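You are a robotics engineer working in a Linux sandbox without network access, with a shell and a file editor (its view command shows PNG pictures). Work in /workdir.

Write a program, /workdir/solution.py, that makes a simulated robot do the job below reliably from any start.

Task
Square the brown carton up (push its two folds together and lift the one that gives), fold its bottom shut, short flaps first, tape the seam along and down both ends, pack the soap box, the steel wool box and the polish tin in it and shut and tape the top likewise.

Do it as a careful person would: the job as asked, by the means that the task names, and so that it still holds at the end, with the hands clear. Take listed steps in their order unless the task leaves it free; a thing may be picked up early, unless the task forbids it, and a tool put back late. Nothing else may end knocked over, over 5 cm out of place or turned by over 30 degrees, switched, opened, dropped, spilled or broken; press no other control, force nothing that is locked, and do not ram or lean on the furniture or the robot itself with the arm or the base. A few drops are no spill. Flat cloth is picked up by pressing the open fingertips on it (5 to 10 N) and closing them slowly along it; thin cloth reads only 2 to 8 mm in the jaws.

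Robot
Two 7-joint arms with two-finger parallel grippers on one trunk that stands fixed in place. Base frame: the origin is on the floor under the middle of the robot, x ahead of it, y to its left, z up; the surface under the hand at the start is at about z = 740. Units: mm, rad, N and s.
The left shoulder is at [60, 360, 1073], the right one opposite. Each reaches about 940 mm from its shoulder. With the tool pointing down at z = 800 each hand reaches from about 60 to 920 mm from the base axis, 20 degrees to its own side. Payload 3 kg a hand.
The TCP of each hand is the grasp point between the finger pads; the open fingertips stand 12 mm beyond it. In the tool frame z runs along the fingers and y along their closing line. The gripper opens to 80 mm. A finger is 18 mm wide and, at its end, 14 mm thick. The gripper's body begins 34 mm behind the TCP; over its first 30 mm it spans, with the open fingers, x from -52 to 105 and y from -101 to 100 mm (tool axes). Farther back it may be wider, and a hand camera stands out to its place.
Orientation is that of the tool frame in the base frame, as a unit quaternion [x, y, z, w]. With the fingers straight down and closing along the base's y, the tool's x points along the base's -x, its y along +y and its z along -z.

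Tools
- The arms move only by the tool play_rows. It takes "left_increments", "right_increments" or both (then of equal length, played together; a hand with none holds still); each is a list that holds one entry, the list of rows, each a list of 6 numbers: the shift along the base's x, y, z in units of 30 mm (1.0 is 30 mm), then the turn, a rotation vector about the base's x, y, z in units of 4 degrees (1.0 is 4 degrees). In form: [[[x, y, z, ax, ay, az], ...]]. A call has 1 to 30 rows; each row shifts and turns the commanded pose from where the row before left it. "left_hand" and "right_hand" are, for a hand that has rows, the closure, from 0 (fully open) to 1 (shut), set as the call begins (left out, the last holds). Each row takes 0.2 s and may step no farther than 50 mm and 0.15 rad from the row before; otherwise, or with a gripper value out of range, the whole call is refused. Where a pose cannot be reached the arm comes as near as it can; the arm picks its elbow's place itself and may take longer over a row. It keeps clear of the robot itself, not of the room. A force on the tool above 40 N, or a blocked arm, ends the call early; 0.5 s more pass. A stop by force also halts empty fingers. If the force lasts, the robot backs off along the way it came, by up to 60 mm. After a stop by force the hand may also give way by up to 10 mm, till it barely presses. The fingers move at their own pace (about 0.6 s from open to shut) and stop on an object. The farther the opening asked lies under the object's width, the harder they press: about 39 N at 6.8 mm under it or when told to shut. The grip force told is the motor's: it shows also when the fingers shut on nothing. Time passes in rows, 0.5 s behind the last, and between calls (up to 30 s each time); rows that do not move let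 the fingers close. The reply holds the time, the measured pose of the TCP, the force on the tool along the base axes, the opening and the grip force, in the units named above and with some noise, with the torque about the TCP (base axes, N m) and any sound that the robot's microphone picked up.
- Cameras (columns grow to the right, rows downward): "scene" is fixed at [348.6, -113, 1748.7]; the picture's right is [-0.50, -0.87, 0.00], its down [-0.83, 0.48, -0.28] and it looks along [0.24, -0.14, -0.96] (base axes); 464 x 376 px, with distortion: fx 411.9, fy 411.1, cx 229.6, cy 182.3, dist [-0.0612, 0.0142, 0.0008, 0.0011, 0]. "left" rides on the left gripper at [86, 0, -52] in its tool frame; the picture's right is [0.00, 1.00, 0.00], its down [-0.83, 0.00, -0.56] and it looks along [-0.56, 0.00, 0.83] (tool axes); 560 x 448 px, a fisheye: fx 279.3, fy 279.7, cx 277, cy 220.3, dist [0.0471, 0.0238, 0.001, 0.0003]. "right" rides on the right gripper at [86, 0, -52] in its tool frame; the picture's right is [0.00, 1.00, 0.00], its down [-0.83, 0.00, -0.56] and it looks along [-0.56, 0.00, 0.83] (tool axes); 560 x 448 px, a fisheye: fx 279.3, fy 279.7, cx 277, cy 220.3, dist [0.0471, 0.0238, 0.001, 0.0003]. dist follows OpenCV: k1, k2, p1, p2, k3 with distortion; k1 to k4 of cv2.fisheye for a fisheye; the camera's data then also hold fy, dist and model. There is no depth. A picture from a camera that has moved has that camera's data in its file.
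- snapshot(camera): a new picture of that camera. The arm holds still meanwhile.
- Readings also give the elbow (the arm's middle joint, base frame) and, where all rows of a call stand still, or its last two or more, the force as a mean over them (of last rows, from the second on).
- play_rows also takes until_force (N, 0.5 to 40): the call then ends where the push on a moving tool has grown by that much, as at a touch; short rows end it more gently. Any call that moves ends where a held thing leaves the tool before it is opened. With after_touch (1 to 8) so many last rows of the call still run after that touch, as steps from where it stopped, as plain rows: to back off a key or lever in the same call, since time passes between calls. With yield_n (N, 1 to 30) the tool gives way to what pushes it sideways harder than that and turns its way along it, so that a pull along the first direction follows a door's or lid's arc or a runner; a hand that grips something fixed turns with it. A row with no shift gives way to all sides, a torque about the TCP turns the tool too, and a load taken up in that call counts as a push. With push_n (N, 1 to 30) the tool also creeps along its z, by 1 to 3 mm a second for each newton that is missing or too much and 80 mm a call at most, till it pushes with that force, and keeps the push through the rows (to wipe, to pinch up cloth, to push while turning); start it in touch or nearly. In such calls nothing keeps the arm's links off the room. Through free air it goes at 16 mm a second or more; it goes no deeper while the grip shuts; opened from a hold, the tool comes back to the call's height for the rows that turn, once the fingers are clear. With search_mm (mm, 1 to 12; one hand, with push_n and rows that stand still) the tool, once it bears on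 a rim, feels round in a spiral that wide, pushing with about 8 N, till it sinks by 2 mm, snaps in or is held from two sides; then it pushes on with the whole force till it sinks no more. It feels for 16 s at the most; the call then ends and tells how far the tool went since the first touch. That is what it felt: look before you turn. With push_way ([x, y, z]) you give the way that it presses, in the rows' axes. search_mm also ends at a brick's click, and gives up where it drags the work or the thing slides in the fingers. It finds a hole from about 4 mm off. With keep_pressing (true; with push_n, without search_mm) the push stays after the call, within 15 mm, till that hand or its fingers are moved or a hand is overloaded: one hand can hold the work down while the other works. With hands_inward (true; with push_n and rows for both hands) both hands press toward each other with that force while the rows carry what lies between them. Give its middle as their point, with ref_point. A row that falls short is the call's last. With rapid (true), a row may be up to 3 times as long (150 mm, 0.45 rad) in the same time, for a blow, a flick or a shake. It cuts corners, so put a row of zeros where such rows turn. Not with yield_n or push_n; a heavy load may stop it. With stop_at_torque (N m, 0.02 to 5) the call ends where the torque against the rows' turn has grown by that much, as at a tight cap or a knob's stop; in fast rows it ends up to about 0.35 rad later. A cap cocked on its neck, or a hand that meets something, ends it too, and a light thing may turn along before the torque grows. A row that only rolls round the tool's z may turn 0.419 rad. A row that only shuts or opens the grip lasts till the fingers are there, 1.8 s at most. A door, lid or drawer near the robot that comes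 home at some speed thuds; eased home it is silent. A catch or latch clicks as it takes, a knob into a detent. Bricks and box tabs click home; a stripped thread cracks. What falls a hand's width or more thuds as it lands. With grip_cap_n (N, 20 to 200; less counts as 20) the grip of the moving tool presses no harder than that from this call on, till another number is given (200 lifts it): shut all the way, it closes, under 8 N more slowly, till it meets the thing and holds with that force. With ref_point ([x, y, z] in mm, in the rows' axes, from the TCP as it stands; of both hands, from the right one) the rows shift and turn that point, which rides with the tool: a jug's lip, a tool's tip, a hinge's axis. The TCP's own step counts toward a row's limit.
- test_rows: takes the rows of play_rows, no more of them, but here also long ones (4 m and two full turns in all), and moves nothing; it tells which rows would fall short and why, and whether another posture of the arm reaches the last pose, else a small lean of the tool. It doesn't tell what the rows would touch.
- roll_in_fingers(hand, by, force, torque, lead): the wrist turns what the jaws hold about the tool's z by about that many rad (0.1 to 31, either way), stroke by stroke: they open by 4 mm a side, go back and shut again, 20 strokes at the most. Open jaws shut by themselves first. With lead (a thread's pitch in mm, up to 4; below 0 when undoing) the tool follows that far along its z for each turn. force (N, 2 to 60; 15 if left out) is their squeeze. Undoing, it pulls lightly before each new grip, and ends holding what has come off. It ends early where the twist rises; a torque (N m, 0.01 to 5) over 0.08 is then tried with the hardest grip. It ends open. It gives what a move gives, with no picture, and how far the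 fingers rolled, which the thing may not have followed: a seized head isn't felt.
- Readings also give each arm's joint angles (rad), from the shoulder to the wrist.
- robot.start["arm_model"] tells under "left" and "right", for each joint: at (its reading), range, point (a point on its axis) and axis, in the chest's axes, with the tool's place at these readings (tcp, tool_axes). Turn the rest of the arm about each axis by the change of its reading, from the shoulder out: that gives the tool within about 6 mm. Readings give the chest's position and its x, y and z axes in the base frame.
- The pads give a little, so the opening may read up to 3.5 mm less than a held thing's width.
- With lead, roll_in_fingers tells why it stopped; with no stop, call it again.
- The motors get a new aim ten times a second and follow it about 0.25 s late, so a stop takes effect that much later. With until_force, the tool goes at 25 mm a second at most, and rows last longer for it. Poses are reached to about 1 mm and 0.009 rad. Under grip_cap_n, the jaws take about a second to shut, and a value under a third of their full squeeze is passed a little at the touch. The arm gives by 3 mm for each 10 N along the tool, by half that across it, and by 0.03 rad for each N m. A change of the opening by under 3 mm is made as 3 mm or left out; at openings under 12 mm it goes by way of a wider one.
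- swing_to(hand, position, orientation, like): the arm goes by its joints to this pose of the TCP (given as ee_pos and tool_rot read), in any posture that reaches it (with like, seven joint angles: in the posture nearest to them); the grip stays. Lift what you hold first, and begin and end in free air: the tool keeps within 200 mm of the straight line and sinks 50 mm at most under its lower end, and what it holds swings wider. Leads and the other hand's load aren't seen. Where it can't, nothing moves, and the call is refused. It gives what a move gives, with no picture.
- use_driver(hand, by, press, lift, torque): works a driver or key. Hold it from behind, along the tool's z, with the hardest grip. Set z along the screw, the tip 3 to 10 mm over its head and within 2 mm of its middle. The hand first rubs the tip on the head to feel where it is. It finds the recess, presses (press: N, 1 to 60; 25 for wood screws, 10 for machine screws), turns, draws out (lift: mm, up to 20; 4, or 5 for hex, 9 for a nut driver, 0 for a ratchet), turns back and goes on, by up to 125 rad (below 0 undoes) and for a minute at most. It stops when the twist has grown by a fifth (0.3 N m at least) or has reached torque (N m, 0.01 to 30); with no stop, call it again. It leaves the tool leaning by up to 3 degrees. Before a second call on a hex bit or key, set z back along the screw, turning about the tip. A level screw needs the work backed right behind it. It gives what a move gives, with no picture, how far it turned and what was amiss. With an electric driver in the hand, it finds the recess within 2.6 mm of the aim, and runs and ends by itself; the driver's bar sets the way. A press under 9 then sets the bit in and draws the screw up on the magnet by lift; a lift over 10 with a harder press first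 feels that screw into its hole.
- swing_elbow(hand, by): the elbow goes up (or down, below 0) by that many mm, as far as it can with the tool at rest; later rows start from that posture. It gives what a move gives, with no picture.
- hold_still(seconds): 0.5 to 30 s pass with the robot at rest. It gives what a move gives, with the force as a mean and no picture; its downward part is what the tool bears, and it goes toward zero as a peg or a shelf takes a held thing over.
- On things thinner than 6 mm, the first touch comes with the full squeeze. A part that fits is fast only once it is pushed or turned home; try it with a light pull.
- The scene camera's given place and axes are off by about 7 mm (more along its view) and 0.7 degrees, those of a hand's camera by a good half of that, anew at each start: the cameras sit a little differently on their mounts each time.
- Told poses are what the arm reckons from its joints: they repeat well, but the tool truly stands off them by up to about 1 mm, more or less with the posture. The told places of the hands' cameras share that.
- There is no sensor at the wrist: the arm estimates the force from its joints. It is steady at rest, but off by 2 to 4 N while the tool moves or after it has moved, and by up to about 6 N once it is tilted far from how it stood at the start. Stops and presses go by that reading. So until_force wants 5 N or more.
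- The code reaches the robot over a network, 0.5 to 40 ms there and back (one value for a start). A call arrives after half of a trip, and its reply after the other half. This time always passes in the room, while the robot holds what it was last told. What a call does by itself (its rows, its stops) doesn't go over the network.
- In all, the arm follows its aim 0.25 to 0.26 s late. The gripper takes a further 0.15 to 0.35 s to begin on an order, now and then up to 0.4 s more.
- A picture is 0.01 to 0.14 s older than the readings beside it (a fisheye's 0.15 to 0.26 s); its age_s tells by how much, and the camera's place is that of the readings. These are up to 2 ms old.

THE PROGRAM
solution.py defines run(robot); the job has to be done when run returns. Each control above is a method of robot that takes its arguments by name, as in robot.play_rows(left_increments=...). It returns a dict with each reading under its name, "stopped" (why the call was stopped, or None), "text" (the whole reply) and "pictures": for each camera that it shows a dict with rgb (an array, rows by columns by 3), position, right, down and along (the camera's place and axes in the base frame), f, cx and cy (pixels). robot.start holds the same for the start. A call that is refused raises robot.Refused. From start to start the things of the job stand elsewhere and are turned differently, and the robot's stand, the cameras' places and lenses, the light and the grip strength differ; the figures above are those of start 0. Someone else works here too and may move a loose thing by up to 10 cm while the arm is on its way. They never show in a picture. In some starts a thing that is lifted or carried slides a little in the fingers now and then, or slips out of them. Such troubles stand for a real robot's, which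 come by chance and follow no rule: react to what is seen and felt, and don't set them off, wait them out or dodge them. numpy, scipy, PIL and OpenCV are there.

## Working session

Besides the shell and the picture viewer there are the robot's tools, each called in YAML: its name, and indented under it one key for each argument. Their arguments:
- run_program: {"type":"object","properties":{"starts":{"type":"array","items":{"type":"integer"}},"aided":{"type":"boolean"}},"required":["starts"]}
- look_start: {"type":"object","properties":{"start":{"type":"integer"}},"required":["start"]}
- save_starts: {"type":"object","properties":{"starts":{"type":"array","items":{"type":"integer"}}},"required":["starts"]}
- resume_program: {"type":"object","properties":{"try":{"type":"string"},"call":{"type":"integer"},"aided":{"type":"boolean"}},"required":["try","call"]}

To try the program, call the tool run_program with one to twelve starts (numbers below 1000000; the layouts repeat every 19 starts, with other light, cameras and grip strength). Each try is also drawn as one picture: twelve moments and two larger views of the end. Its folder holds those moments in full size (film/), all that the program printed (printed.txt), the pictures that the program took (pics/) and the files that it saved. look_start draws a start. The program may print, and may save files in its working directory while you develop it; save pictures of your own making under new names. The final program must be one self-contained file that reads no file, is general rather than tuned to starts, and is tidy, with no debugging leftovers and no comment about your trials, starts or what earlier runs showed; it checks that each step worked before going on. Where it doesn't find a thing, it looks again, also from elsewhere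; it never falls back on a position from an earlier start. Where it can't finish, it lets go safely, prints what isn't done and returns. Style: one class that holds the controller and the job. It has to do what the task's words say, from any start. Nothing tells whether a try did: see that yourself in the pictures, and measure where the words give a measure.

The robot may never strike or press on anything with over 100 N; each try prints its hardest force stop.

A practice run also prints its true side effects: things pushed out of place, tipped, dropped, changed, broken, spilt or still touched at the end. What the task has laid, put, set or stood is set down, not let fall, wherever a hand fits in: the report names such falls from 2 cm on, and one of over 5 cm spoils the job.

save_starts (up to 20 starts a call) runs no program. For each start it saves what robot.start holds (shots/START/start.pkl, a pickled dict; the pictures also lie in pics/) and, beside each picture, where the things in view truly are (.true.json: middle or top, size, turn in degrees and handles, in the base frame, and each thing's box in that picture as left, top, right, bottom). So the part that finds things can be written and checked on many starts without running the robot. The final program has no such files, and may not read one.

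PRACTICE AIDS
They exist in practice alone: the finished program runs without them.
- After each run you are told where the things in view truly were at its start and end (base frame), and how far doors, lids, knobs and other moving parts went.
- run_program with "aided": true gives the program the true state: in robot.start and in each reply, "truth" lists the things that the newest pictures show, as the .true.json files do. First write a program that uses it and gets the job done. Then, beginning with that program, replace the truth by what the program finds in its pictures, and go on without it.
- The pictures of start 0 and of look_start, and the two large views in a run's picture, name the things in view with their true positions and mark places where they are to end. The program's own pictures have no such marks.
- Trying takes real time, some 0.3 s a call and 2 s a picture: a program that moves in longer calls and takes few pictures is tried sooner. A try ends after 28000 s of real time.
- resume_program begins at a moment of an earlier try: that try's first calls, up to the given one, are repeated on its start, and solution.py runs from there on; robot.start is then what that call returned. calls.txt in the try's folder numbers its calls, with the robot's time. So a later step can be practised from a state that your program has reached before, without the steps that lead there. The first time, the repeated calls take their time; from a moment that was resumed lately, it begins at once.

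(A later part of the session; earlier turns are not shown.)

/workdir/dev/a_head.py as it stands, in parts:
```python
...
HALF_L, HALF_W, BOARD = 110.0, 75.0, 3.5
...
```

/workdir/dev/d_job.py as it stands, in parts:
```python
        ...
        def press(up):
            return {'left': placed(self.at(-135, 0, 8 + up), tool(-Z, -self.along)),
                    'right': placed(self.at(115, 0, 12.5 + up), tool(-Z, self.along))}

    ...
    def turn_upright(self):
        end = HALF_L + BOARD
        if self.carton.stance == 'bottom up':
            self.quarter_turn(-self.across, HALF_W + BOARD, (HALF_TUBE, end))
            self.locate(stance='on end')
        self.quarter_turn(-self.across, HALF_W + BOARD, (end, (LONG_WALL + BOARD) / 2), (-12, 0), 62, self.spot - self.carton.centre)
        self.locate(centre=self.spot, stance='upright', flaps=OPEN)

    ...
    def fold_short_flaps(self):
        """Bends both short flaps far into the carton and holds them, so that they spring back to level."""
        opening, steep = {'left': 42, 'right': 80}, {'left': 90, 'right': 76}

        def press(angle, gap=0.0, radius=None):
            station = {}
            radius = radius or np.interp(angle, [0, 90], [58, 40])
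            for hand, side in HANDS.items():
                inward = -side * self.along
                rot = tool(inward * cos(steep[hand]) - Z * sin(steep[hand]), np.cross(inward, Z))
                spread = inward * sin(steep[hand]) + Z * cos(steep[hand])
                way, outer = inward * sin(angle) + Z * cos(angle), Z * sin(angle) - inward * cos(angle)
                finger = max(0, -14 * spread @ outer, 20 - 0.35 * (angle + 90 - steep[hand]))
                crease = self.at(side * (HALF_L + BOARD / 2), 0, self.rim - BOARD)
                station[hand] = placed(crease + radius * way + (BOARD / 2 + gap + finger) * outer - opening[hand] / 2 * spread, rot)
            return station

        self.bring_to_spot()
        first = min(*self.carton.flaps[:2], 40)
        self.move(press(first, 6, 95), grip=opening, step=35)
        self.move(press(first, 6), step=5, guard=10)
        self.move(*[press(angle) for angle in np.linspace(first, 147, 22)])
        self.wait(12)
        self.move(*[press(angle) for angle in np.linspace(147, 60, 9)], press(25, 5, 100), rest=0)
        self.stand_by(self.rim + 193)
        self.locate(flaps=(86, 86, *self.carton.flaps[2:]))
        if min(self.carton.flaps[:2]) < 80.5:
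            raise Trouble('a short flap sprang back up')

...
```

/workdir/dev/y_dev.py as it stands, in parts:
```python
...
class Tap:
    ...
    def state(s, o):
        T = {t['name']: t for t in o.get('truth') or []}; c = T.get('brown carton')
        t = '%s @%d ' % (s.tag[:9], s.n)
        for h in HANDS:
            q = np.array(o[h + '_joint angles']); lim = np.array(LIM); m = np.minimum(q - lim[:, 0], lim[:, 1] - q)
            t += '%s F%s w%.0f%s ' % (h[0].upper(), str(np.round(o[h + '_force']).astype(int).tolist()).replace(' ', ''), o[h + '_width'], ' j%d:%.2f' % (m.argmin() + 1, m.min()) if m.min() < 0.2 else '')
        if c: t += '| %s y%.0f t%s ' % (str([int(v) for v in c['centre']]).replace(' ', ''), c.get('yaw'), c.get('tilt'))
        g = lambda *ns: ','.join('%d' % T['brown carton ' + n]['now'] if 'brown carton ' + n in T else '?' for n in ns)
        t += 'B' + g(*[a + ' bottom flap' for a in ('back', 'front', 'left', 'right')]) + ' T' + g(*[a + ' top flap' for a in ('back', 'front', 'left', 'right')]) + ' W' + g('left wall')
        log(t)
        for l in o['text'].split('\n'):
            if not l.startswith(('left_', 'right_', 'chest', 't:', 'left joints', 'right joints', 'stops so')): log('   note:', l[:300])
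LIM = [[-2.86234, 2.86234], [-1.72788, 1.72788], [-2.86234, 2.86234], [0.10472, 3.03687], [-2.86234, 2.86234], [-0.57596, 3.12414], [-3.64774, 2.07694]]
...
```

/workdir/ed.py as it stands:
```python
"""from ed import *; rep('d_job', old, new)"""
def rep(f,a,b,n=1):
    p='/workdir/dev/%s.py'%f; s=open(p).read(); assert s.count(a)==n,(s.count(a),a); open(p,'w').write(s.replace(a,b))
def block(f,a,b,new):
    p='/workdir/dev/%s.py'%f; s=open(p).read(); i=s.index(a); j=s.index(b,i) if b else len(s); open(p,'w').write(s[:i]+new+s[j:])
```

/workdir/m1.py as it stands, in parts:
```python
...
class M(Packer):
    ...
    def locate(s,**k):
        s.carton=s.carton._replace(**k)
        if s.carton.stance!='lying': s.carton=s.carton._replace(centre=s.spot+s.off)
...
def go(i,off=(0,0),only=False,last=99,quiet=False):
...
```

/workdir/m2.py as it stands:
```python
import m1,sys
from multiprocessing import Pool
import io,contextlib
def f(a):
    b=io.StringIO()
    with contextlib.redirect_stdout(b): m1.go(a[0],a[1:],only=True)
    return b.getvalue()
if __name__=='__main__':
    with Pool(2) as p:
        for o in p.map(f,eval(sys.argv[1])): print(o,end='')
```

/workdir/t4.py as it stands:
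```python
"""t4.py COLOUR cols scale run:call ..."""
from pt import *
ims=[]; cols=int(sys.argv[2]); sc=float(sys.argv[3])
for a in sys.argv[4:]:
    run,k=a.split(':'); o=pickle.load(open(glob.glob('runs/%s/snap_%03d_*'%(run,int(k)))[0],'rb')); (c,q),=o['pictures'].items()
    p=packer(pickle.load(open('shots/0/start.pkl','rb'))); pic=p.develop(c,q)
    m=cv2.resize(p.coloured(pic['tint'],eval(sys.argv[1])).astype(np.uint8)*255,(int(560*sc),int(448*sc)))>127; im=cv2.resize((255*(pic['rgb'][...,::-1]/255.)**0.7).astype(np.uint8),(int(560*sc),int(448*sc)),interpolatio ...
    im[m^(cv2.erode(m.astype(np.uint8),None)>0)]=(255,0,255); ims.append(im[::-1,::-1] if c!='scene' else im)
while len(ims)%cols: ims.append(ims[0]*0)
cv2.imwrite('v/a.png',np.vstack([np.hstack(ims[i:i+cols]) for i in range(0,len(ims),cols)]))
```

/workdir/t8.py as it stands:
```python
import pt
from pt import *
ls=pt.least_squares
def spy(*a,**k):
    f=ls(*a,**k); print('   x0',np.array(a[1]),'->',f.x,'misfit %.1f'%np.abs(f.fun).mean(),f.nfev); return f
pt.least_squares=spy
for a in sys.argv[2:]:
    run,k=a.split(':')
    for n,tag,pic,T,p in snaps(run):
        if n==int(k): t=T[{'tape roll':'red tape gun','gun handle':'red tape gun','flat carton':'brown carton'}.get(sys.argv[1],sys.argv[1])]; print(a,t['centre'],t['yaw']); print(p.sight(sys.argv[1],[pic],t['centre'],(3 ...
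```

```bash
cd /workdir && sed -i "s/'stops so')/'stops so', 'head pan')/" dev/y_dev.py && sed -i "s/or l.endswith('as far as the arm can: row 1')/or l.endswith('as far as the arm can: row 1') or 'head pan' in l/" lg; ./lg 031 0 8 8 v | cut -c1-200; grep fold_shor runs/031_start0/log.txt | tail -8 | cut -c1-150; cat mock.py | head -90
```

```text
== step 8 fold_short_flaps [177, 147] after call 73 t=156
 located: off [-2. -0.2 0. ] 0.1
@76 L0,-1,1 w80 R-1,0,0 w80 [512,84,866] y-169 t90 B0,0,0,0 W87
@77 L-3,0,4 w80 R3,2,1 w80 [509,84,866] B0,0,144,141 T1,0,0,0 W88
@78 L-2,0,3 w80 R2,2,1 w80 B0,0,144,142
@79 L-2,0,3 w80 R2,2,1 w80 B0,0,145,142
@80 L0,1,-1 w80 R0,-1,-1 w80 [500,83,866] y-167 B0,0,88,86 T0,0,0,0 W90
@81 L-1,1,0 w80 R-1,1,0 w80
@82 L-1,0,0 w80 R-1,2,0 w80
@83 L-1,0,0 w80 R0,1,0 w80
fold_shor @229 L F[0,2,0] w80 R F[0,0,-1] w80 | [495,81,792] y12 t90 B90,?,89,89 T-41,-41,-1,0 W90
fold_shor @230 L F[-8,1,3] w80 R F[7,3,4] w80 | [495,81,792] y12 t90 B90,90,89,89 T-41,-41,138,140 W90
fold_shor @231 L F[-8,1,3] w80 R F[8,3,4] w80 | [495,81,792] y12 t90 B90,90,89,89 T-41,-41,138,141 W90
fold_shor @232 L F[-8,1,3] w80 R F[7,3,4] w80 | [495,81,792] y12 t90 B90,90,89,89 T-41,-41,138,141 W90
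fold_shor @233 L F[1,1,-1] w80 R F[0,0,-1] w80 | [495,81,792] y12 t90 B90,90,89,89 T-41,-41,83,85 W90
fold_shor @234 L F[0,0,0] w80 R F[-1,1,0] w80 | [495,81,792] y12 t90 B90,90,89,89 T-41,-41,83,85 W90
fold_shor @235 L F[0,0,0] w80 R F[-1,1,0] w80 | [495,81,792] y12 t90 B90,90,89,89 T-41,-41,83,85 W90
fold_shor @236 L F[0,0,0] w80 R F[-1,1,-1] w80 | [495,81,792] y12 t90 B90,90,89,89 T-41,-41,83,85 W90
"""offline kinematic mock: joint margins and capsule clearances per step"""
import numpy as np, kin, pickle, sys, inspect
from scipy.spatial.transform import Rotation as Rot
np.set_printoptions(precision=2,suppress=True,linewidth=200)
def seg(a,b,r,n): return [np.r_[a+(b-a)*t,r] for t in np.linspace(0,1,n)]
HAND=np.array([[0,y,-z,20 if abs(y)>50 else 27] for y in (-81,-54,-27,0,27,54,81) for z in (57,85)]+[[96,0,-71,18],[55,0,-88,6],[-38,0,-60,14],[-38,0,-72,14],[48,48,-136,22]],float)
GUN=np.array([[u,0,0,16] for u in range(-10,110,20)]+[[-76+27*np.cos(t),24.5+27*np.sin(t),0,32] for t in np.arange(6)*1.047],float)
def spheres(arm,q,gun=False):
    p,R,P,A=arm.fk(q); S=[]
    if arm.h=='left': A=-A
    S+=seg(P[0],P[2],65,5)+seg(P[3]-A[3]*55,P[3]+A[3]*55,62,3)
    S+=seg(P[4]-A[4]*330,P[4]-A[4]*210,60,3)+seg(P[4]-A[4]*200-A[5]*-80,P[4]-A[5]*-80,32,5)+seg(P[4]-A[5]*10,P[4]+A[5]*70,52,3)
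    S+=seg(p-R[:,2]*150,p-R[:,2]*260,48,4)
    H=np.vstack([HAND,GUN]) if gun else HAND
    return np.vstack([S,np.c_[p+H[:,:3]@R.T,H[:,3]]])
NAMES=['upper']*5+['elbow']*3+['fore']*8+['wrist']*3+['l7']*4+['bar']*14+['cam']*2+['block']*2+['bulge']+['handle']*6+['roll']*6
class Mock:
    class Refused(Exception): pass
    def __init__(s,i):
        s.start=pickle.load(open(f'/workdir/shots/{i}/start.pkl','rb')); s.arm={h:kin.Arm(h) for h in ('left','right')}
        s.q={h:np.array(s.start[h+'_joint angles']) for h in s.arm}
        s.cmd={h:(np.array(s.start[h+'_ee_pos']),Rot.from_quat(s.start[h+'_tool_rot']).as_matrix()) for h in s.arm}
        s.w={h:80 for h in s.arm}; s.t=0; s.rec={}; s.tag='start'; s.calls=0; s.trace=[]; s.obst={}
    def reply(s,text=''):
        o={'stopped':None,'text':text,'t':s.t}
        for h in s.arm:
            o.update({h+'_ee_pos':s.cmd[h][0],h+'_tool_rot':Rot.from_matrix(s.cmd[h][1]).as_quat(),h+'_force':[0,0,0],h+'_moment':[0,0,0],h+'_width':s.w[h],h+'_joint angles':s.q[h].copy()})
        return o
    def low(s,k,v,info):
        r=s.rec.setdefault(s.tag,{'t':s.t})
        if k not in r or v<r[k][0]: r[k]=(v,info)
    def check(s):
        S={h:spheres(s.arm[h],s.q[h],h=='right' and s.w[h]==0) for h in s.arm}; L,R=S['left'],S['right']
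        D=np.linalg.norm(L[:,None,:3]-R[None,:,:3],axis=2)-L[:,None,3]-R[None,:,3]; i,j=np.unravel_index(D.argmin(),D.shape)
        s.low('arms',D.min(),NAMES[i]+'/'+NAMES[j]); y=R[:,1]-R[:,3]; s.low('ymin',y.min(),NAMES[y.argmin()])
        for h in s.arm:
            m=s.arm[h].margin(s.q[h]); s.low(h[0]+'m',m.min(),'j%d'%(m.argmin()+1)); z=S[h][:,2]-S[h][:,3]-740; s.low('z',z.min(),h[0]+NAMES[z.argmin()])
        if s.obst:
            for h in s.arm:
                for nm,(c,R,half) in s.obst.items():
                    if nm=='gun' and h=='right' and 'seal' in s.tag: continue
                    d=np.linalg.norm(np.maximum(np.abs((S[h][:,:3]-c)@R)-half,0),axis=1)-S[h][:,3]; s.low('obs',d.min(),nm+'/'+h[0]+NAMES[d.argmin()])
        s.trace.append((s.tag,s.q['left'].copy(),s.q['right'].copy(),S))
    def play_rows(s,**k):
        n=max(len(k.get(h+'_increments',[[]])[0]) for h in s.arm); s.calls+=1
        for i in range(n):
            moved=False
            for h in s.arm:
                if h+'_increments' not in k: continue
                r=np.array(k[h+'_increments'][0][i]); assert np.linalg.norm(r[:3])*30<=50 and np.radians(np.linalg.norm(r[3:])*4)<=0.15,(s.tag,r)
                if h+'_hand' in k: s.w[h]=80*(1-k[h+'_hand'])
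                if np.abs(r).max()<1e-6: continue
                moved=True; s.cmd[h]=(s.cmd[h][0]+30*r[:3],Rot.from_rotvec(r[3:]*4,degrees=True).as_matrix()@s.cmd[h][1])
                q0=s.q[h]; s.q[h],e=s.arm[h].ik(q0,*s.cmd[h]); s.low(h[0]+'err',-e,''); s.low('dq',-np.abs(q0-s.q[h]).max(),h[0])
            if moved: s.check()
        s.t+=n*0.2+0.5
        return s.reply()
    def swing_elbow(s,hand,by):
        A=s.arm[hand]; q=s.q[hand]; s.calls+=1; s.t+=2
        for _ in range(60):
            p,R,P,Ax=A.fk(q); J=np.vstack([np.cross(Ax,p-P).T/1000,0.3*Ax.T]); n=np.linalg.svd(J)[2][-1]
            best=max((A.ik(q+d*0.06*n,*s.cmd[hand]) for d in (1,-1)),key=lambda c:A.fk(c[0])[2][3][2]-1000*(c[1]>0.5 or A.margin(c[0]).min()<min(0.03,A.margin(q).min())))
            if A.fk(best[0])[2][3][2]<=P[3][2]+0.05 or best[1]>0.5: break
            q=s.q[hand]=best[0]
        d=np.random.choice([-1,1])
        for _ in range(np.random.randint(s.wobble+1)):
            p,R,P,Ax=A.fk(q); J=np.vstack([np.cross(Ax,p-P).T/1000,0.3*Ax.T]); n=np.linalg.svd(J)[2][-1]; n*=np.sign(n[0])
            q=s.q[hand]=A.ik(q+d*0.1*n,*s.cmd[hand])[0]
        s.check(); return s.reply()
    def swing_to(s,hand,position,orientation,like):
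        A=s.arm[hand]; s.cmd[hand]=(np.array(position),Rot.from_quat(orientation).as_matrix()); q=np.array(like); s.calls+=1; s.t+=1.5
        for _ in range(4): q=A.ik(q+0.7*(np.array(like)-q),*s.cmd[hand])[0]
        s.q[hand]=q; s.check(); return s.reply()
    wobble=0
    def report(s,only=False):
        for t,r in s.rec.items():
            r.setdefault('dq',(0,''))
            bad=min(r.get('lerr',[0])[0],r.get('rerr',[0])[0])<-1 or r['arms'][0]<18 or min(r['lm'][0],r['rm'][0])<0.12 or r['z'][0]<-4 or r['dq'][0]<-0.7 or r['obs'][0]<8
            if only and not bad: continue
            print('%s %-16s t%4.0f L %.2f %s R %.2f %s err %.0f/%.0f arms %4.0f %-11s ymin %4.0f %-5s z %3.0f %-6s dq %.2f%s obs %3.0f %s'%('!' if bad else ' ',t,r['t'],*r['lm'],*r['rm'],-r.get('lerr',[0])[0],-r.get('rerr',[0])[0],*r['arms'],*r['ymin'],*r['z'],-r['dq'][0],r['dq'][1],*r['obs']))
```

```bash
cd /workdir && python3 - <<'E'
from ed import *
rep('d_job',"{'left': 42, 'right': 80}","{'left': 54, 'right': 80}")
rep('d_job',"""        def press(angle, gap=0.0, radius=None):
            station = {}
            radius = radius or np.interp(angle, [0, 90], [58, 40])
""","""        def press(angle, gap=0.0, up=0.0):
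            station = {}
            radius = np.interp(angle, [0, 90], [58, 40])
""")
rep('d_job',"0, self.rim - BOARD)","0, self.rim - BOARD + up)")
rep('d_job',"press(first, 6, 95)","press(first, 6, 40)")
rep('d_job',"press(25, 5, 100)","press(35, 5, 45)")
rep('d_job',"""            self.locate(stance='on end')
""","""            self.locate(stance='on end')
            self.spot = self.spot - 14 * X
""")
E
python3 m2.py "[(18,0,0),(18,10,0),(3,-10,0),(11,0,0)]"; python3 -c "
import m1; m1.go(18)" | tail -8
```

```text
== 18 [498.  10. 740.] (0, 0) t 668 calls 286
! 3 put_aside      t  48 L 0.11 j4 R 0.59 j4 err 0/0 arms  254 l7/wrist    ymin -503 elbow z  59 lbar   dq 0.67l obs 164 cloth/lbar
! 8 seal           t 229 L 0.40 j4 R 0.10 j4 err 1/0 arms   29 block/roll  ymin -659 bar   z  -3 rroll  dq 0.53l obs  46 leaf/rroll
! 15 seal          t 560 L 0.28 j4 R 0.11 j4 err 0/0 arms   29 block/roll  ymin -659 bar   z  -3 rroll  dq 0.31l obs  25 leaf/rroll
== 18 [498.  10. 740.] (10, 0) t 668 calls 286
! 3 put_aside      t  48 L 0.11 j4 R 0.59 j4 err 0/0 arms  254 l7/wrist    ymin -503 elbow z  59 lbar   dq 0.67l obs 164 cloth/lbar
! 14 fold_short_f  t 529 L 0.48 j4 R 0.31 j4 err 0/0 arms   25 bar/bar     ymin -483 upper z  84 rbar   dq 0.14r obs   4 leaf/lbar
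== 3 [498.  10. 740.] (-10, 0) t 665 calls 286
! 3 put_aside      t  48 L 0.29 j4 R 0.59 j4 err 0/0 arms  260 fore/bar    ymin -503 elbow z  59 lbar   dq 0.72l obs  -3 cloth/lbar
! 8 seal           t 227 L 0.37 j4 R 0.08 j4 err 0/0 arms   29 block/roll  ymin -609 bar   z  -3 rroll  dq 0.56l obs  52 wall/rbar
! 15 seal          t 557 L 0.26 j4 R 0.08 j4 err 0/0 arms   29 block/roll  ymin -609 bar   z  -3 rroll  dq 0.31l obs  52 wall/rbar
== 11 [579.  10. 740.] (0, 0) t 661 calls 286
! 5 square_up      t  96 L 0.72 j4 R 0.74 j4 err 0/0 arms  116 bar/bar     ymin -459 elbow z  13 lcam   dq 0.22r obs   4 gun/rcam
! 8 seal           t 229 L 0.40 j4 R 0.10 j4 err 1/0 arms   29 block/roll  ymin -659 bar   z  -3 rroll  dq 0.53l obs  46 leaf/rroll
  9 turn_upright   t 337 L 0.26 j4 R 0.57 j7 err 0/0 arms   91 bar/bar     ymin -518 elbow z  25 lbar   dq 0.18l obs  42 leaf/rbar
  10 spread_long_  t 382 L 0.40 j4 R 0.50 j4 err 0/0 arms   52 wrist/wrist ymin -493 elbow z 129 rcam   dq 0.24l obs 110 leaf/rbar
  11 pack          t 403 L 0.48 j4 R 0.33 j4 err 0/0 arms  116 bar/bar     ymin -531 elbow z  47 lbar   dq 0.13l obs  92 leaf/lbar
  12 pack          t 448 L 0.48 j4 R 0.33 j4 err 0/0 arms  116 bar/bar     ymin -531 elbow z  45 lbar   dq 0.13l obs  40 cloth/lbar
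  13 pack          t 493 L 0.48 j4 R 0.33 j4 err 0/0 arms  116 bar/bar     ymin -531 elbow z  52 lblock dq 0.13l obs  93 leaf/lbar
  14 fold_short_f  t 529 L 0.48 j4 R 0.29 j4 err 0/0 arms   25 bar/bar     ymin -485 upper z  84 rbar   dq 0.16r obs  13 leaf/lbar
! 15 seal          t 560 L 0.28 j4 R 0.11 j4 err 0/0 arms   29 block/roll  ymin -659 bar   z  -3 rroll  dq 0.31l obs  25 leaf/rroll
```

```bash
cd /workdir && ./rs - 0 99
```

```text
(no output)
```

run_program:
  starts: [18,11,7,3]
  aided: true

```text
start 18: the program ran to its end; ended at 283 s after 150 calls; force stops 0; side effects: none; picture: runs/035_start18/film.png
truly, at the start (base frame, mm): brown carton middle [421.0, -221.0, 742.0], turned -76.0 degrees; soap box middle [525.0, 120.0, 757.0], turned -98.0 degrees; brown carton inside top [378.0, -232.0, 818.0], turned -76.0 degrees; steel wool box middle [493.0, -12.0, 760.0], turned -25.0 degrees; polish tin middle [337.0, 95.0, 756.0], turned 177.0 degrees; brown carton back wall middle [457.0, -367.0, 751.0], turned to 178.0 degrees (shut 90.0, open 0.0); brown carton left wall middle [413.0, -187.0, 748.0], turned to 2.0 degrees (shut 90.0, open 0.0); brown carton front top flap middle [507.0, -200.0, 742.0], turned to 0.0 degrees (shut 90.0, open 0.0); brown carton back top flap middle [543.0, -346.0, 751.0], turned to 0.0 degrees (shut 90.0, open 0.0); brown carton left top flap middle [495.0, -167.0, 748.0], turned to 0.0 degrees (shut 90.0, open 0.0); brown carton front bottom flap middle [335.0, -242.0, 742.0], turned to 0.0 degrees (shut 90.0, open 0.0); brown carton back bottom flap middle [370.0, -388.0, 751.0], turned to 0.0 degrees (shut 90.0, open 0.0); brown carton left bottom flap middle [330.0, -207.0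, 748.0], turned to 0.0 degrees (shut 90.0, open 0.0); orange cloth middle [713.0, 230.0, 766.0], its own corners [[787.0, 193.0, 743.0], [703.0, 278.0, 743.0], [615.0, 285.0, 743.0], [712.0, 106.0, 743.0]], 28% lying open; red tape gun middle [524.0, -536.0, 769.0], turned 10.0 degrees; carton leaflet middle [780.0, -136.0, 873.0], turned -85.0 degrees
truly, at the end (base frame, mm): brown carton middle [496.0, 84.0, 866.0], turned -168.0 degrees; soap box middle [449.0, 355.0, 757.0], turned 1.0 degrees; brown carton inside top [512.0, 9.0, 911.0], turned -168.0 degrees; steel wool box middle [573.0, 354.0, 760.0], turned 0.0 degrees; polish tin middle [689.0, 376.0, 756.0], turned -142.0 degrees; brown carton front bottom flap middle [496.0, 83.0, 955.0], turned to 1.3 degrees (shut 90.0, open 0.0); brown carton back bottom flap middle [522.0, -67.0, 955.0], turned to 0.0 degrees (shut 90.0, open 0.0); brown carton right bottom flap middle [437.0, -8.0, 907.0], turned to 99.8 degrees (shut 90.0, open 0.0); brown carton back wall middle [522.0, -67.0, 866.0], turned to 92.4 degrees (shut 90.0, open 0.0); brown carton right wall middle [400.0, -15.0, 866.0], turned to 87.6 degrees (shut 90.0, open 0.0); brown carton left bottom flap middle [582.0, 25.0, 923.0], turned to 74.4 degrees (shut 90.0, open 0.0); brown carton left wall middle [619.0, 31.0, 866.0], turned to 87.6 degrees (shut 90.0, open 0.0); brown carton front top flap middle [496.0, 85.0, 778.0], turned to -0.4 degrees (shut 90.0, open 0.0); brown carton right top flap middle [400.0, -14.0, 782.0], turned to -0.0 degrees (shut 90.0, open 0.0); brown carton back top flap middle [522.0, -66.0, 778.0], turned to 1.3 degrees (shut 90.0, open 0.0); brown carton left top flap middle [618.0, 31.0, 782.0], turned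 to 0.2 degrees (shut 90.0, open 0.0)
truly, parts that move: brown carton back wall turns from 90 (shut) to 0 (open) degrees: 178 at the start, 45 to 178 on the way, 92.4 at the end; brown carton left wall turns from 90 (shut) to 0 (open) degrees: 2 at the start, 2 to 135 on the way, 87.6 at the end; brown carton front top flap turns from 90 (shut) to 0 (open) degrees: 0 at the start, -0.8 to 0.1 on the way, -0.4 at the end; brown carton back top flap turns from 90 (shut) to 0 (open) degrees: 0 at the start, 0 to 1.7 on the way, 1.3 at the end; brown carton left top flap turns from 90 (shut) to 0 (open) degrees: 0 at the start, 0 to 0.2 on the way, 0.2 at the end; brown carton front bottom flap turns from 90 (shut) to 0 (open) degrees: 0 at the start, -1.9 to 6.3 on the way, 1.3 at the end; brown carton back bottom flap turns from 90 (shut) to 0 (open) degrees: 0 at the start, 0 to 0 on the way, 0 at the end; brown carton left bottom flap turns from 90 (shut) to 0 (open) degrees: 0 at the start, 0 to 118.5 on the way, 74.4 at the end

start 11: the program ran to its end; ended at 265 s after 150 calls; force stops 0; side effects: none; picture: runs/035_start11/film.png
truly, at the start (base frame, mm): brown carton middle [660.0, -5.0, 742.0], turned -90.0 degrees; soap box middle [705.0, 173.0, 757.0], turned 142.0 degrees; brown carton inside top [615.0, -5.0, 818.0], turned -90.0 degrees; steel wool box middle [642.0, 293.0, 760.0], turned 139.0 degrees; polish tin middle [545.0, 182.0, 756.0], turned 101.0 degrees; brown carton back bottom flap middle [571.0, -155.0, 751.0], turned to 0.0 degrees (shut 90.0, open 0.0); brown carton back wall middle [660.0, -155.0, 751.0], turned to 178.0 degrees (shut 90.0, open 0.0); brown carton front bottom flap middle [571.0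, -5.0, 742.0], turned to 0.0 degrees (shut 90.0, open 0.0); brown carton left bottom flap middle [575.0, 30.0, 748.0], turned to 0.0 degrees (shut 90.0, open 0.0); brown carton back top flap middle [749.0, -155.0, 751.0], turned to 0.0 degrees (shut 90.0, open 0.0); brown carton left wall middle [660.0, 30.0, 748.0], turned to 2.0 degrees (shut 90.0, open 0.0); red tape gun middle [724.0, -386.0, 769.0], turned 10.0 degrees; brown carton front top flap middle [749.0, -5.0, 742.0], turned to 0.0 degrees (shut 90.0, open 0.0); brown carton left top flap middle [745.0, 30.0, 748.0], turned to 0.0 degrees (shut 90.0, open 0.0)
truly, at the end (base frame, mm): brown carton middle [575.0, 83.0, 866.0], turned -167.0 degrees; soap box middle [558.0, 422.0, 757.0], turned -179.0 degrees; brown carton inside top [591.0, 8.0, 911.0], turned -167.0 degrees; steel wool box middle [683.0, 422.0, 760.0], turned 179.0 degrees; polish tin middle [559.0, 542.0, 756.0], turned 141.0 degrees; brown carton front bottom flap middle [575.0, 82.0, 955.0], turned to 1.2 degrees (shut 90.0, open 0.0); brown carton back bottom flap middle [602.0, -68.0, 955.0], turned to 0.0 degrees (shut 90.0, open 0.0); brown carton right bottom flap middle [516.0, -10.0, 906.0], turned to 100.4 degrees (shut 90.0, open 0.0); brown carton back wall middle [602.0, -68.0, 866.0], turned to 92.4 degrees (shut 90.0, open 0.0); brown carton right wall middle [479.0, -17.0, 866.0], turned to 87.6 degrees (shut 90.0, open 0.0); brown carton left bottom flap middle [662.0, 25.0, 924.0], turned to 74.1 degrees (shut 90.0, open 0.0); brown carton left wall middle [698.0, 32.0, 866.0], turned to 87.6 degrees (shut 90.0, open 0.0); brown carton front top flap middle [575.0, 83.0, 778.0], turned to -0.3 degrees (shut 90.0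, open 0.0); brown carton right top flap middle [479.0, -17.0, 782.0], turned to 0.0 degrees (shut 90.0, open 0.0); brown carton back top flap middle [602.0, -67.0, 778.0], turned to 1.4 degrees (shut 90.0, open 0.0); brown carton left top flap middle [698.0, 32.0, 782.0], turned to -0.0 degrees (shut 90.0, open 0.0)
truly, parts that move: brown carton back bottom flap turns from 90 (shut) to 0 (open) degrees: 0 at the start, 0 to 0 on the way, 0 at the end; brown carton back wall turns from 90 (shut) to 0 (open) degrees: 178 at the start, 45 to 178 on the way, 92.4 at the end; brown carton front bottom flap turns from 90 (shut) to 0 (open) degrees: 0 at the start, -1.9 to 5.1 on the way, 1.2 at the end; brown carton left bottom flap turns from 90 (shut) to 0 (open) degrees: 0 at the start, 0 to 116.5 on the way, 74.1 at the end; brown carton back top flap turns from 90 (shut) to 0 (open) degrees: 0 at the start, 0 to 2 on the way, 1.4 at the end; brown carton left wall turns from 90 (shut) to 0 (open) degrees: 2 at the start, 2 to 135 on the way, 87.6 at the end; brown carton front top flap turns from 90 (shut) to 0 (open) degrees: 0 at the start, -0.9 to 0.1 on the way, -0.3 at the end; brown carton left top flap turns from 90 (shut) to 0 (open) degrees: 0 at the start, 0 to 0 on the way, -0 at the end

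start 7: the program ran to its end; ended at 307 s after 171 calls; force stops 0; side effects: none; picture: runs/035_start7/film.png
truly, at the start (base frame, mm): brown carton middle [596.0, -45.0, 742.0], turned -65.0 degrees; soap box middle [791.0, 126.0, 757.0], turned 63.0 degrees; brown carton inside top [556.0, -64.0, 818.0], turned -65.0 degrees; steel wool box middle [671.0, 261.0, 760.0], turned -85.0 degrees; polish tin middle [499.0, 142.0, 756.0], turned 133.0 degrees; brown carton back bottom flap middle [579.0, -219.0, 751.0], turned to 0.0 degrees (shut 90.0, open 0.0); brown carton back wall middle [659.0, -182.0, 751.0], turned to 178.0 degrees (shut 90.0, open 0.0); red tape gun middle [674.0, -386.0, 769.0], turned 10.0 degrees; brown carton front bottom flap middle [516.0, -83.0, 742.0], turned to 0.0 degrees (shut 90.0, open 0.0); brown carton back top flap middle [740.0, -144.0, 751.0], turned to 0.0 degrees (shut 90.0, open 0.0); brown carton left bottom flap middle [504.0, -49.0, 748.0], turned to 0.0 degrees (shut 90.0, open 0.0); brown carton left wall middle [581.0, -14.0, 748.0], turned to 2.0 degrees (shut 90.0, open 0.0); brown carton left top flap middle [659.0, 22.0, 748.0], turned to 0.0 degrees (shut 90.0, open 0.0); brown carton front top flap middle [677.0, -8.0, 742.0], turned to 0.0 degrees (shut 90.0, open 0.0)
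truly, at the end (base frame, mm): brown carton middle [526.0, 84.0, 866.0], turned -168.0 degrees; soap box middle [504.0, 401.0, 757.0], turned 180.0 degrees; brown carton inside top [542.0, 9.0, 911.0], turned -168.0 degrees; steel wool box middle [629.0, 402.0, 760.0], turned 0.0 degrees; polish tin middle [497.0, 521.0, 756.0], turned 173.0 degrees; brown carton front bottom flap middle [527.0, 83.0, 955.0], turned to 1.3 degrees (shut 90.0, open 0.0); brown carton back bottom flap middle [551.0, -67.0, 955.0], turned to 0.0 degrees (shut 90.0, open 0.0); brown carton right bottom flap middle [466.0, -8.0, 906.0], turned to 100.6 degrees (shut 90.0, open 0.0); brown carton back wall middle [551.0, -67.0, 866.0], turned to 92.4 degrees (shut 90.0, open 0.0); brown carton right wall middle [429.0, -14.0, 866.0], turned to 87.6 degrees (shut 90.0, open 0.0); brown carton left bottom flap middle [612.0, 25.0, 924.0], turned to 73.6 degrees (shut 90.0, open 0.0); brown carton left wall middle [649.0, 31.0, 866.0], turned to 87.6 degrees (shut 90.0, open 0.0); brown carton front top flap middle [526.0, 84.0, 778.0], turned to -0.0 degrees (shut 90.0, open 0.0); brown carton right top flap middle [429.0, -14.0, 782.0], turned to -0.0 degrees (shut 90.0, open 0.0); brown carton back top flap middle [551.0, -67.0, 778.0], turned to 1.2 degrees (shut 90.0, open 0.0); brown carton left top flap middle [649.0, 31.0, 782.0], turned to -0.0 degrees (shut 90.0, open 0.0)
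truly, parts that move: brown carton back bottom flap turns from 90 (shut) to 0 (open) degrees: 0 at the start, 0 to 0 on the way, 0 at the end; brown carton back wall turns from 90 (shut) to 0 (open) degrees: 178 at the start, 45 to 178 on the way, 92.4 at the end; brown carton front bottom flap turns from 90 (shut) to 0 (open) degrees: 0 at the start, -1.9 to 6 on the way, 1.3 at the end; brown carton back top flap turns from 90 (shut) to 0 (open) degrees: 0 at the start, 0 to 1.5 on the way, 1.2 at the end; brown carton left bottom flap turns from 90 (shut) to 0 (open) degrees: 0 at the start, 0 to 118.3 on the way, 73.6 at the end; brown carton left wall turns from 90 (shut) to 0 (open) degrees: 2 at the start, 2 to 135 on the way, 87.6 at the end; brown carton left top flap turns from 90 (shut) to 0 (open) degrees: 0 at the start, 0 to 0 on the way, -0 at the end; brown carton front top flap turns from 90 (shut) to 0 (open) degrees: 0 at the start, -0.7 to 0 on the way, -0 at the end

start 3: the program ran to its end; ended at 93 s after 62 calls; force stops 0; side effects: none; picture: runs/035_start3/film.png
truly, at the start (base frame, mm): brown carton middle [498.0, -136.0, 742.0], turned -90.0 degrees; soap box middle [595.0, 85.0, 757.0], turned -90.0 degrees; brown carton inside top [453.0, -136.0, 818.0], turned -90.0 degrees; steel wool box middle [312.0, 101.0, 760.0], turned 78.0 degrees; polish tin middle [562.0, 205.0, 756.0], turned 74.0 degrees; brown carton back top flap middle [586.0, -286.0, 751.0], turned to 0.0 degrees (shut 90.0, open 0.0); brown carton back wall middle [498.0, -286.0, 751.0], turned to 178.0 degrees (shut 90.0, open 0.0); carton leaflet middle [789.0, -180.0, 873.0], turned -90.0 degrees; brown carton front top flap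 middle [587.0, -136.0, 742.0], turned to 0.0 degrees (shut 90.0, open 0.0); brown carton back bottom flap middle [409.0, -286.0, 751.0], turned to 0.0 degrees (shut 90.0, open 0.0); brown carton left top flap middle [583.0, -101.0, 748.0], turned to 0.0 degrees (shut 90.0, open 0.0); brown carton left wall middle [498.0, -101.0, 748.0], turned to 2.0 degrees (shut 90.0, open 0.0); orange cloth middle [713.0, 280.0, 766.0], its own corners [[787.0, 243.0, 743.0], [704.0, 327.0, 743.0], [616.0, 335.0, 743.0], [712.0, 156.0, 743.0]], 28% lying open; brown carton front bottom flap middle [409.0, -136.0, 742.0], turned to 0.0 degrees (shut 90.0, open 0.0); brown carton left bottom flap middle [413.0, -101.0, 748.0], turned to 0.0 degrees (shut 90.0, open 0.0); red tape gun middle [524.0, -486.0, 769.0], turned 10.0 degrees
truly, at the end (base frame, mm): brown carton middle [498.0, -136.0, 742.0], turned -90.0 degrees; soap box middle [441.0, 354.0, 757.0], turned 0.0 degrees; brown carton inside top [453.0, -136.0, 818.0], turned -90.0 degrees; steel wool box middle [312.0, 101.0, 760.0], turned 78.0 degrees; polish tin middle [562.0, 205.0, 756.0], turned 74.0 degrees; brown carton back bottom flap middle [409.0, -286.0, 751.0], turned to 0.0 degrees (shut 90.0, open 0.0); brown carton back wall middle [498.0, -286.0, 751.0], turned to 178.0 degrees (shut 90.0, open 0.0); brown carton back top flap middle [586.0, -286.0, 751.0], turned to 0.0 degrees (shut 90.0, open 0.0); brown carton front bottom flap middle [409.0, -136.0, 742.0], turned to 0.0 degrees (shut 90.0, open 0.0); red tape gun middle [524.0, -486.0, 769.0], turned 10.0 degrees; brown carton left bottom flap middle [413.0, -101.0, 748.0], turned to 0.0 degrees (shut 90.0, open 0.0); brown carton left wall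 middle [498.0, -101.0, 748.0], turned to 2.0 degrees (shut 90.0, open 0.0); brown carton front top flap middle [587.0, -136.0, 742.0], turned to 0.0 degrees (shut 90.0, open 0.0); brown carton left top flap middle [583.0, -101.0, 748.0], turned to 0.0 degrees (shut 90.0, open 0.0)
truly, parts that move: brown carton back top flap turns from 90 (shut) to 0 (open) degrees: 0 at the start, 0 to 0 on the way, 0 at the end; brown carton back wall turns from 90 (shut) to 0 (open) degrees: 178 at the start, 178 to 178 on the way, 178 at the end; brown carton front top flap turns from 90 (shut) to 0 (open) degrees: 0 at the start, 0 to 0 on the way, 0 at the end; brown carton back bottom flap turns from 90 (shut) to 0 (open) degrees: 0 at the start, 0 to 0 on the way, 0 at the end; brown carton left top flap turns from 90 (shut) to 0 (open) degrees: 0 at the start, 0 to 0 on the way, 0 at the end; brown carton left wall turns from 90 (shut) to 0 (open) degrees: 2 at the start, 2 to 2 on the way, 2 at the end; brown carton front bottom flap turns from 90 (shut) to 0 (open) degrees: 0 at the start, 0 to 0 on the way, 0 at the end; brown carton left bottom flap turns from 90 (shut) to 0 (open) degrees: 0 at the start, 0 to 0 on the way, 0 at the end
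```

```bash
cd /workdir; ./ll 035 'measured (b|u|o)|TROUBLE|FAILED|DONE|Error|  handle|inside|leant'
```

```text
## 11
 measured bottom up [593.2 11. ] y90.4 s-0.0 [1. 0. 0. -1.] m0.81 err [1.2 0.5] -0.0
 measured bottom up [589.6 10.3] y12.8 s2.7 [-1. 1. 1. -0.] m0.81 err [-0.4 1.3] 3.1
 measured bottom up [587.4 9.4] y13.0 s1.4 [70. 96. 2. -0.] m0.80 err [0.4 1.4] 1.7
TROUBLE a short flap sprang back up
 measured bottom up [587.3 9.6] y13.0 s1.3 [70. 96. 3. -0.] m0.80 err [0.3 1.6] 1.6
 measured bottom up [588.4 9. ] y13.1 s2.1 [74. 99. 2. -0.] m0.79 err [-0.1 1.5] 3.0
TROUBLE a short flap sprang back up
FAILED a short flap sprang back up
## 18
 measured bottom up [512.9 11.1] y92.2 s0.2 [0. 0. 0. -1.] m0.80 err [0.9 0.6] 0.3
 measured bottom up [509.9 10.3] y12.2 s2.7 [-0. 0. 1. 0.] m0.82 err [0.9 -0.2] 2.5
 measured bottom up [508.7 9.6] y12.2 s1.7 [72. 25. 2. -0.] m0.85 err [1.2 1.1] 2.0
TROUBLE a short flap sprang back up
 measured bottom up [508.8 9.5] y12.1 s1.7 [72. 25. 2. -0.] m0.85 err [1.3 1. ] 2.0
 measured bottom up [510.1 9.4] y12.0 s2.1 [75. 24. 2. -0.] m0.85 err [1.1 0.9] 2.2
TROUBLE a short flap sprang back up
FAILED a short flap sprang back up
## 3
 note: stopped in row 4 (left hand): the held thing left the tool; the commanded pose is now the measured one
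TROUBLE stopped in row 4 (left hand): the held thing left the tool; the commanded pose is now the measured one
TROUBLE the steel wool box is not seen from close by
TROUBLE stopped in row 13 (left hand): the force on the tool changed by as much as was asked; the commanded pose now lies on the row's line, as far al
FAILED stopped in row 13 (left hand): the force on the tool changed by as much as was asked; the commanded pose now lies on the row's line, as far alo
## 7
 note: stopped in row 16 (left hand): the held thing left the tool; the commanded pose is now the measured one
TROUBLE stopped in row 16 (left hand): the held thing left the tool; the commanded pose is now the measured one
 measured bottom up [543.5 9.9] y85.8 s0.0 [1. -0. 1. -0.] m0.84 err [0.5 -0.1] -0.5
 measured bottom up [539.3 9.8] y12.0 s2.6 [-1. 1. 2. -1.] m0.82 err [-0.7 -0.2] 2.3
 measured bottom up [537.1 8.7] y11.6 s2.0 [72. 97. 3. -1.] m0.81 err [-0.4 0.2] 1.5
TROUBLE a short flap sprang back up
 measured bottom up [537.4 8.6] y11.6 s2.0 [72. 97. 3. -1.] m0.80 err [-0.1 0.1] 1.5
 measured bottom up [538.7 8.6] y11.1 s2.0 [74. 99. 3. -1.] m0.80 err [0.2 0.1] 1.7
TROUBLE a short flap sprang back up
FAILED a short flap sprang back up
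```

```bash
cd /workdir && ./lg 035 18 7 7 | tail -22 | cut -c1-160; ls runs/035_start18/film; grep -n "" runs/035_start18/calls.txt | sed -n '114,119p' | cut -c1-100; ./lg 035 3 1 3 | cut -c1-220;  ./lg 035 7 1 3 | cut -c1-160
```

```text
== step 7 fold_short_flaps [] after call 99 t=184
@100 L0,2,-1 w40 R-1,0,1 w80 [435,8,866] y-88 t90 B0,0,0,0 T0,0,0,0 W89
@102 [437,8,866]
@103 [433,8,880] t92 B0,-1,0,0
@104 [496,87,881] y-168 W87
@105 [496,86,867] t90 B0,0,0,0
@106 [496,86,866]
 measured bottom up [509.9 10.3] y12.2 s2.7 [-0. 0. 1. 0.] m0.82 err [0.9 -0.2] 2.5
@115 L-7,-1,33 w55 [502,87,873] B0,5,116,160 T1,0,0,0 W89
@116 B0,6,117,161
@117 B0,6,118,161
@118 L0,2,0 w54 [494,84,866] B0,1,70,98 W88
 measured bottom up [508.7 9.6] y12.2 s1.7 [72. 25. 2. -0.] m0.85 err [1.2 1.1] 2
TROUBLE a short flap sprang back up
 measured bottom up [508.8 9.5] y12.1 s1.7 [72. 25. 2. -0.] m0.85 err [1.3 1. ] 2
@135 L-8,-1,34 w55 [504,85,872] B0,5,117,163 W87
@136 [504,86,872] B0,5,118,163
@137 B0,6,118,163
@138 L-2,2,-1 w54 [496,84,866] B0,1,74,99
 measured bottom up [510.1 9.4] y12 s2.1 [75. 24. 2. -0.] m0.85 err [1.1 0.9] 2.2
TROUBLE a short flap sprang back up
FAILED a short flap sprang back up
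00_0s.png
01_11s.png
02_32s.png
03_55s.png
04_74s.png
05_96s.png
06_117s.png
07_146s.png
08_176s.png
09_225s.png
10_256s.png
11_283s.png
114:114 213.2 s play_rows
115:115 218.4 s play_rows
116:116 224.9 s play_rows
117:117 231.4 s play_rows
118:118 234.2 s play_rows
119:119 236.5 s play_rows
== step 1 put_aside ['soap box'] after call 9 t=5
@10 L0,-1,0 w80 R-2,-1,0 w80 [498,-136,742] y-90 t0 W2
 found soap box [594.3 87.8] 90 err [-0.7 2.8] 0
 note: stopped in row 4 (left hand): the held thing left the tool; the commanded pose is now the measured one
TROUBLE stopped in row 4 (left hand): the held thing left the tool; the commanded pose is now the measured one
 found soap box [594.5 87.5] 90 err [-0.5 2.5] 0
 found soap box [437.9 352.9] 0 err [-3.1 -1.1] 0
== step 2 put_aside ['steel wool box'] after call 34 t=50
@35 L-1,-1,0 w80 j4:0.18
 found steel wool box [310.4 101. ] 80 err [-1.6 -0. ] 2
@40 L-1,0,0 w80 j4:0.18
 found steel wool box [310.5 101.2] 80 err [-1.5 0.2] 2
TROUBLE the steel wool box is not seen from close by
@52 L0,-2,0 w80 j4:0.18
 found steel wool box [299.8 100.4] 64 err [-12.2 -0.6] -13.9
@54 L0,-2,1 w76 j4:0.17
@55 L0,0,-1 w76 j4:0.19
 note: stopped in row 13 (left hand): the force on the tool changed by as much as was asked; the commanded pose now lies on the row's line, as far along as the tool got
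TROUBLE stopped in row 13 (left hand): the force on the tool changed by as much as was asked; the commanded pose now lies on the row's line, as far along as the tool got
@57 L1,0,-1 w80 j4:0.19
@58 L-1,-1,-1 w80 j4:0.17
FAILED stopped in row 13 (left hand): the force on the tool changed by as much as was asked; the commanded pose now lies on the row's line, as far along as the tool got
== step 1 put_aside ['soap box'] after call 9 t=6
@10 L1,0,-1 w80 R0,-1,0 w80 [596,-45,742] y-65 t0 W2
 found soap box [791.9 124.2] 63 err [0.9 -1.8] -0.4
@12 T0,0,0,0
 found soap box [791.6 125.2] 63 err [0.6 -0.8] -0.5
 note: stopped in row 16 (left hand): the held thing left the tool; the commanded pose is now the measured one
TROUBLE stopped in row 16 (left hand): the held thing left the tool; the commanded pose is now the measured one
 found soap box [523.7 388.1] -10 err [1.7 0.1] -1.6
 found soap box [524.7 388.2] 173 err [2.7 0.2] 0.5
 found soap box [506.5 402.5] 0 err [2.5 1.5] 0
== step 2 put_aside ['steel wool box'] after call 42 t=62
 found steel wool box [672.5 260.8] 95 err [1.5 -0.2] -0.5
 found steel wool box [631.5 403.1] 0 err [2.5 1.1] 0
== step 3 put_aside ['polish tin'] after call 54 t=84
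 found polish tin [502.6 140.4] 60 err [3.6 -1.6] -0
 found polish tin [500.6 522.1] 120 err [3.6 1.1] -0
```

```bash
cd /workdir && ls runs/035_start3/snap_03* runs/035_start3/snap_05* | tr '\n' ' '; python3 t4.py BLUE 2 1.0 035_start3:36 035_start3:53; python3 t8.py 'steel wool box' 035_start3:36 035_start3:53
```

```text
runs/035_start3/snap_034_left.pkl runs/035_start3/snap_036_left.pkl runs/035_start3/snap_038_left.pkl runs/035_start3/snap_039_scene.pkl runs/035_start3/snap_053_left.pkl runs/035_start3/snap_056_scene.pkl 035_start3:36 [312.0, 101.0, 760.0] 78.0
   x0 [296.7  97.3  60. ] -> [298.2 100.2  62.9] misfit 7.8 15
None
035_start3:53 [312.0, 101.0, 760.0] 78.0
   x0 [297.3  98.4  60. ] -> [298.1 100.2  63. ] misfit 7.4 15
None
```

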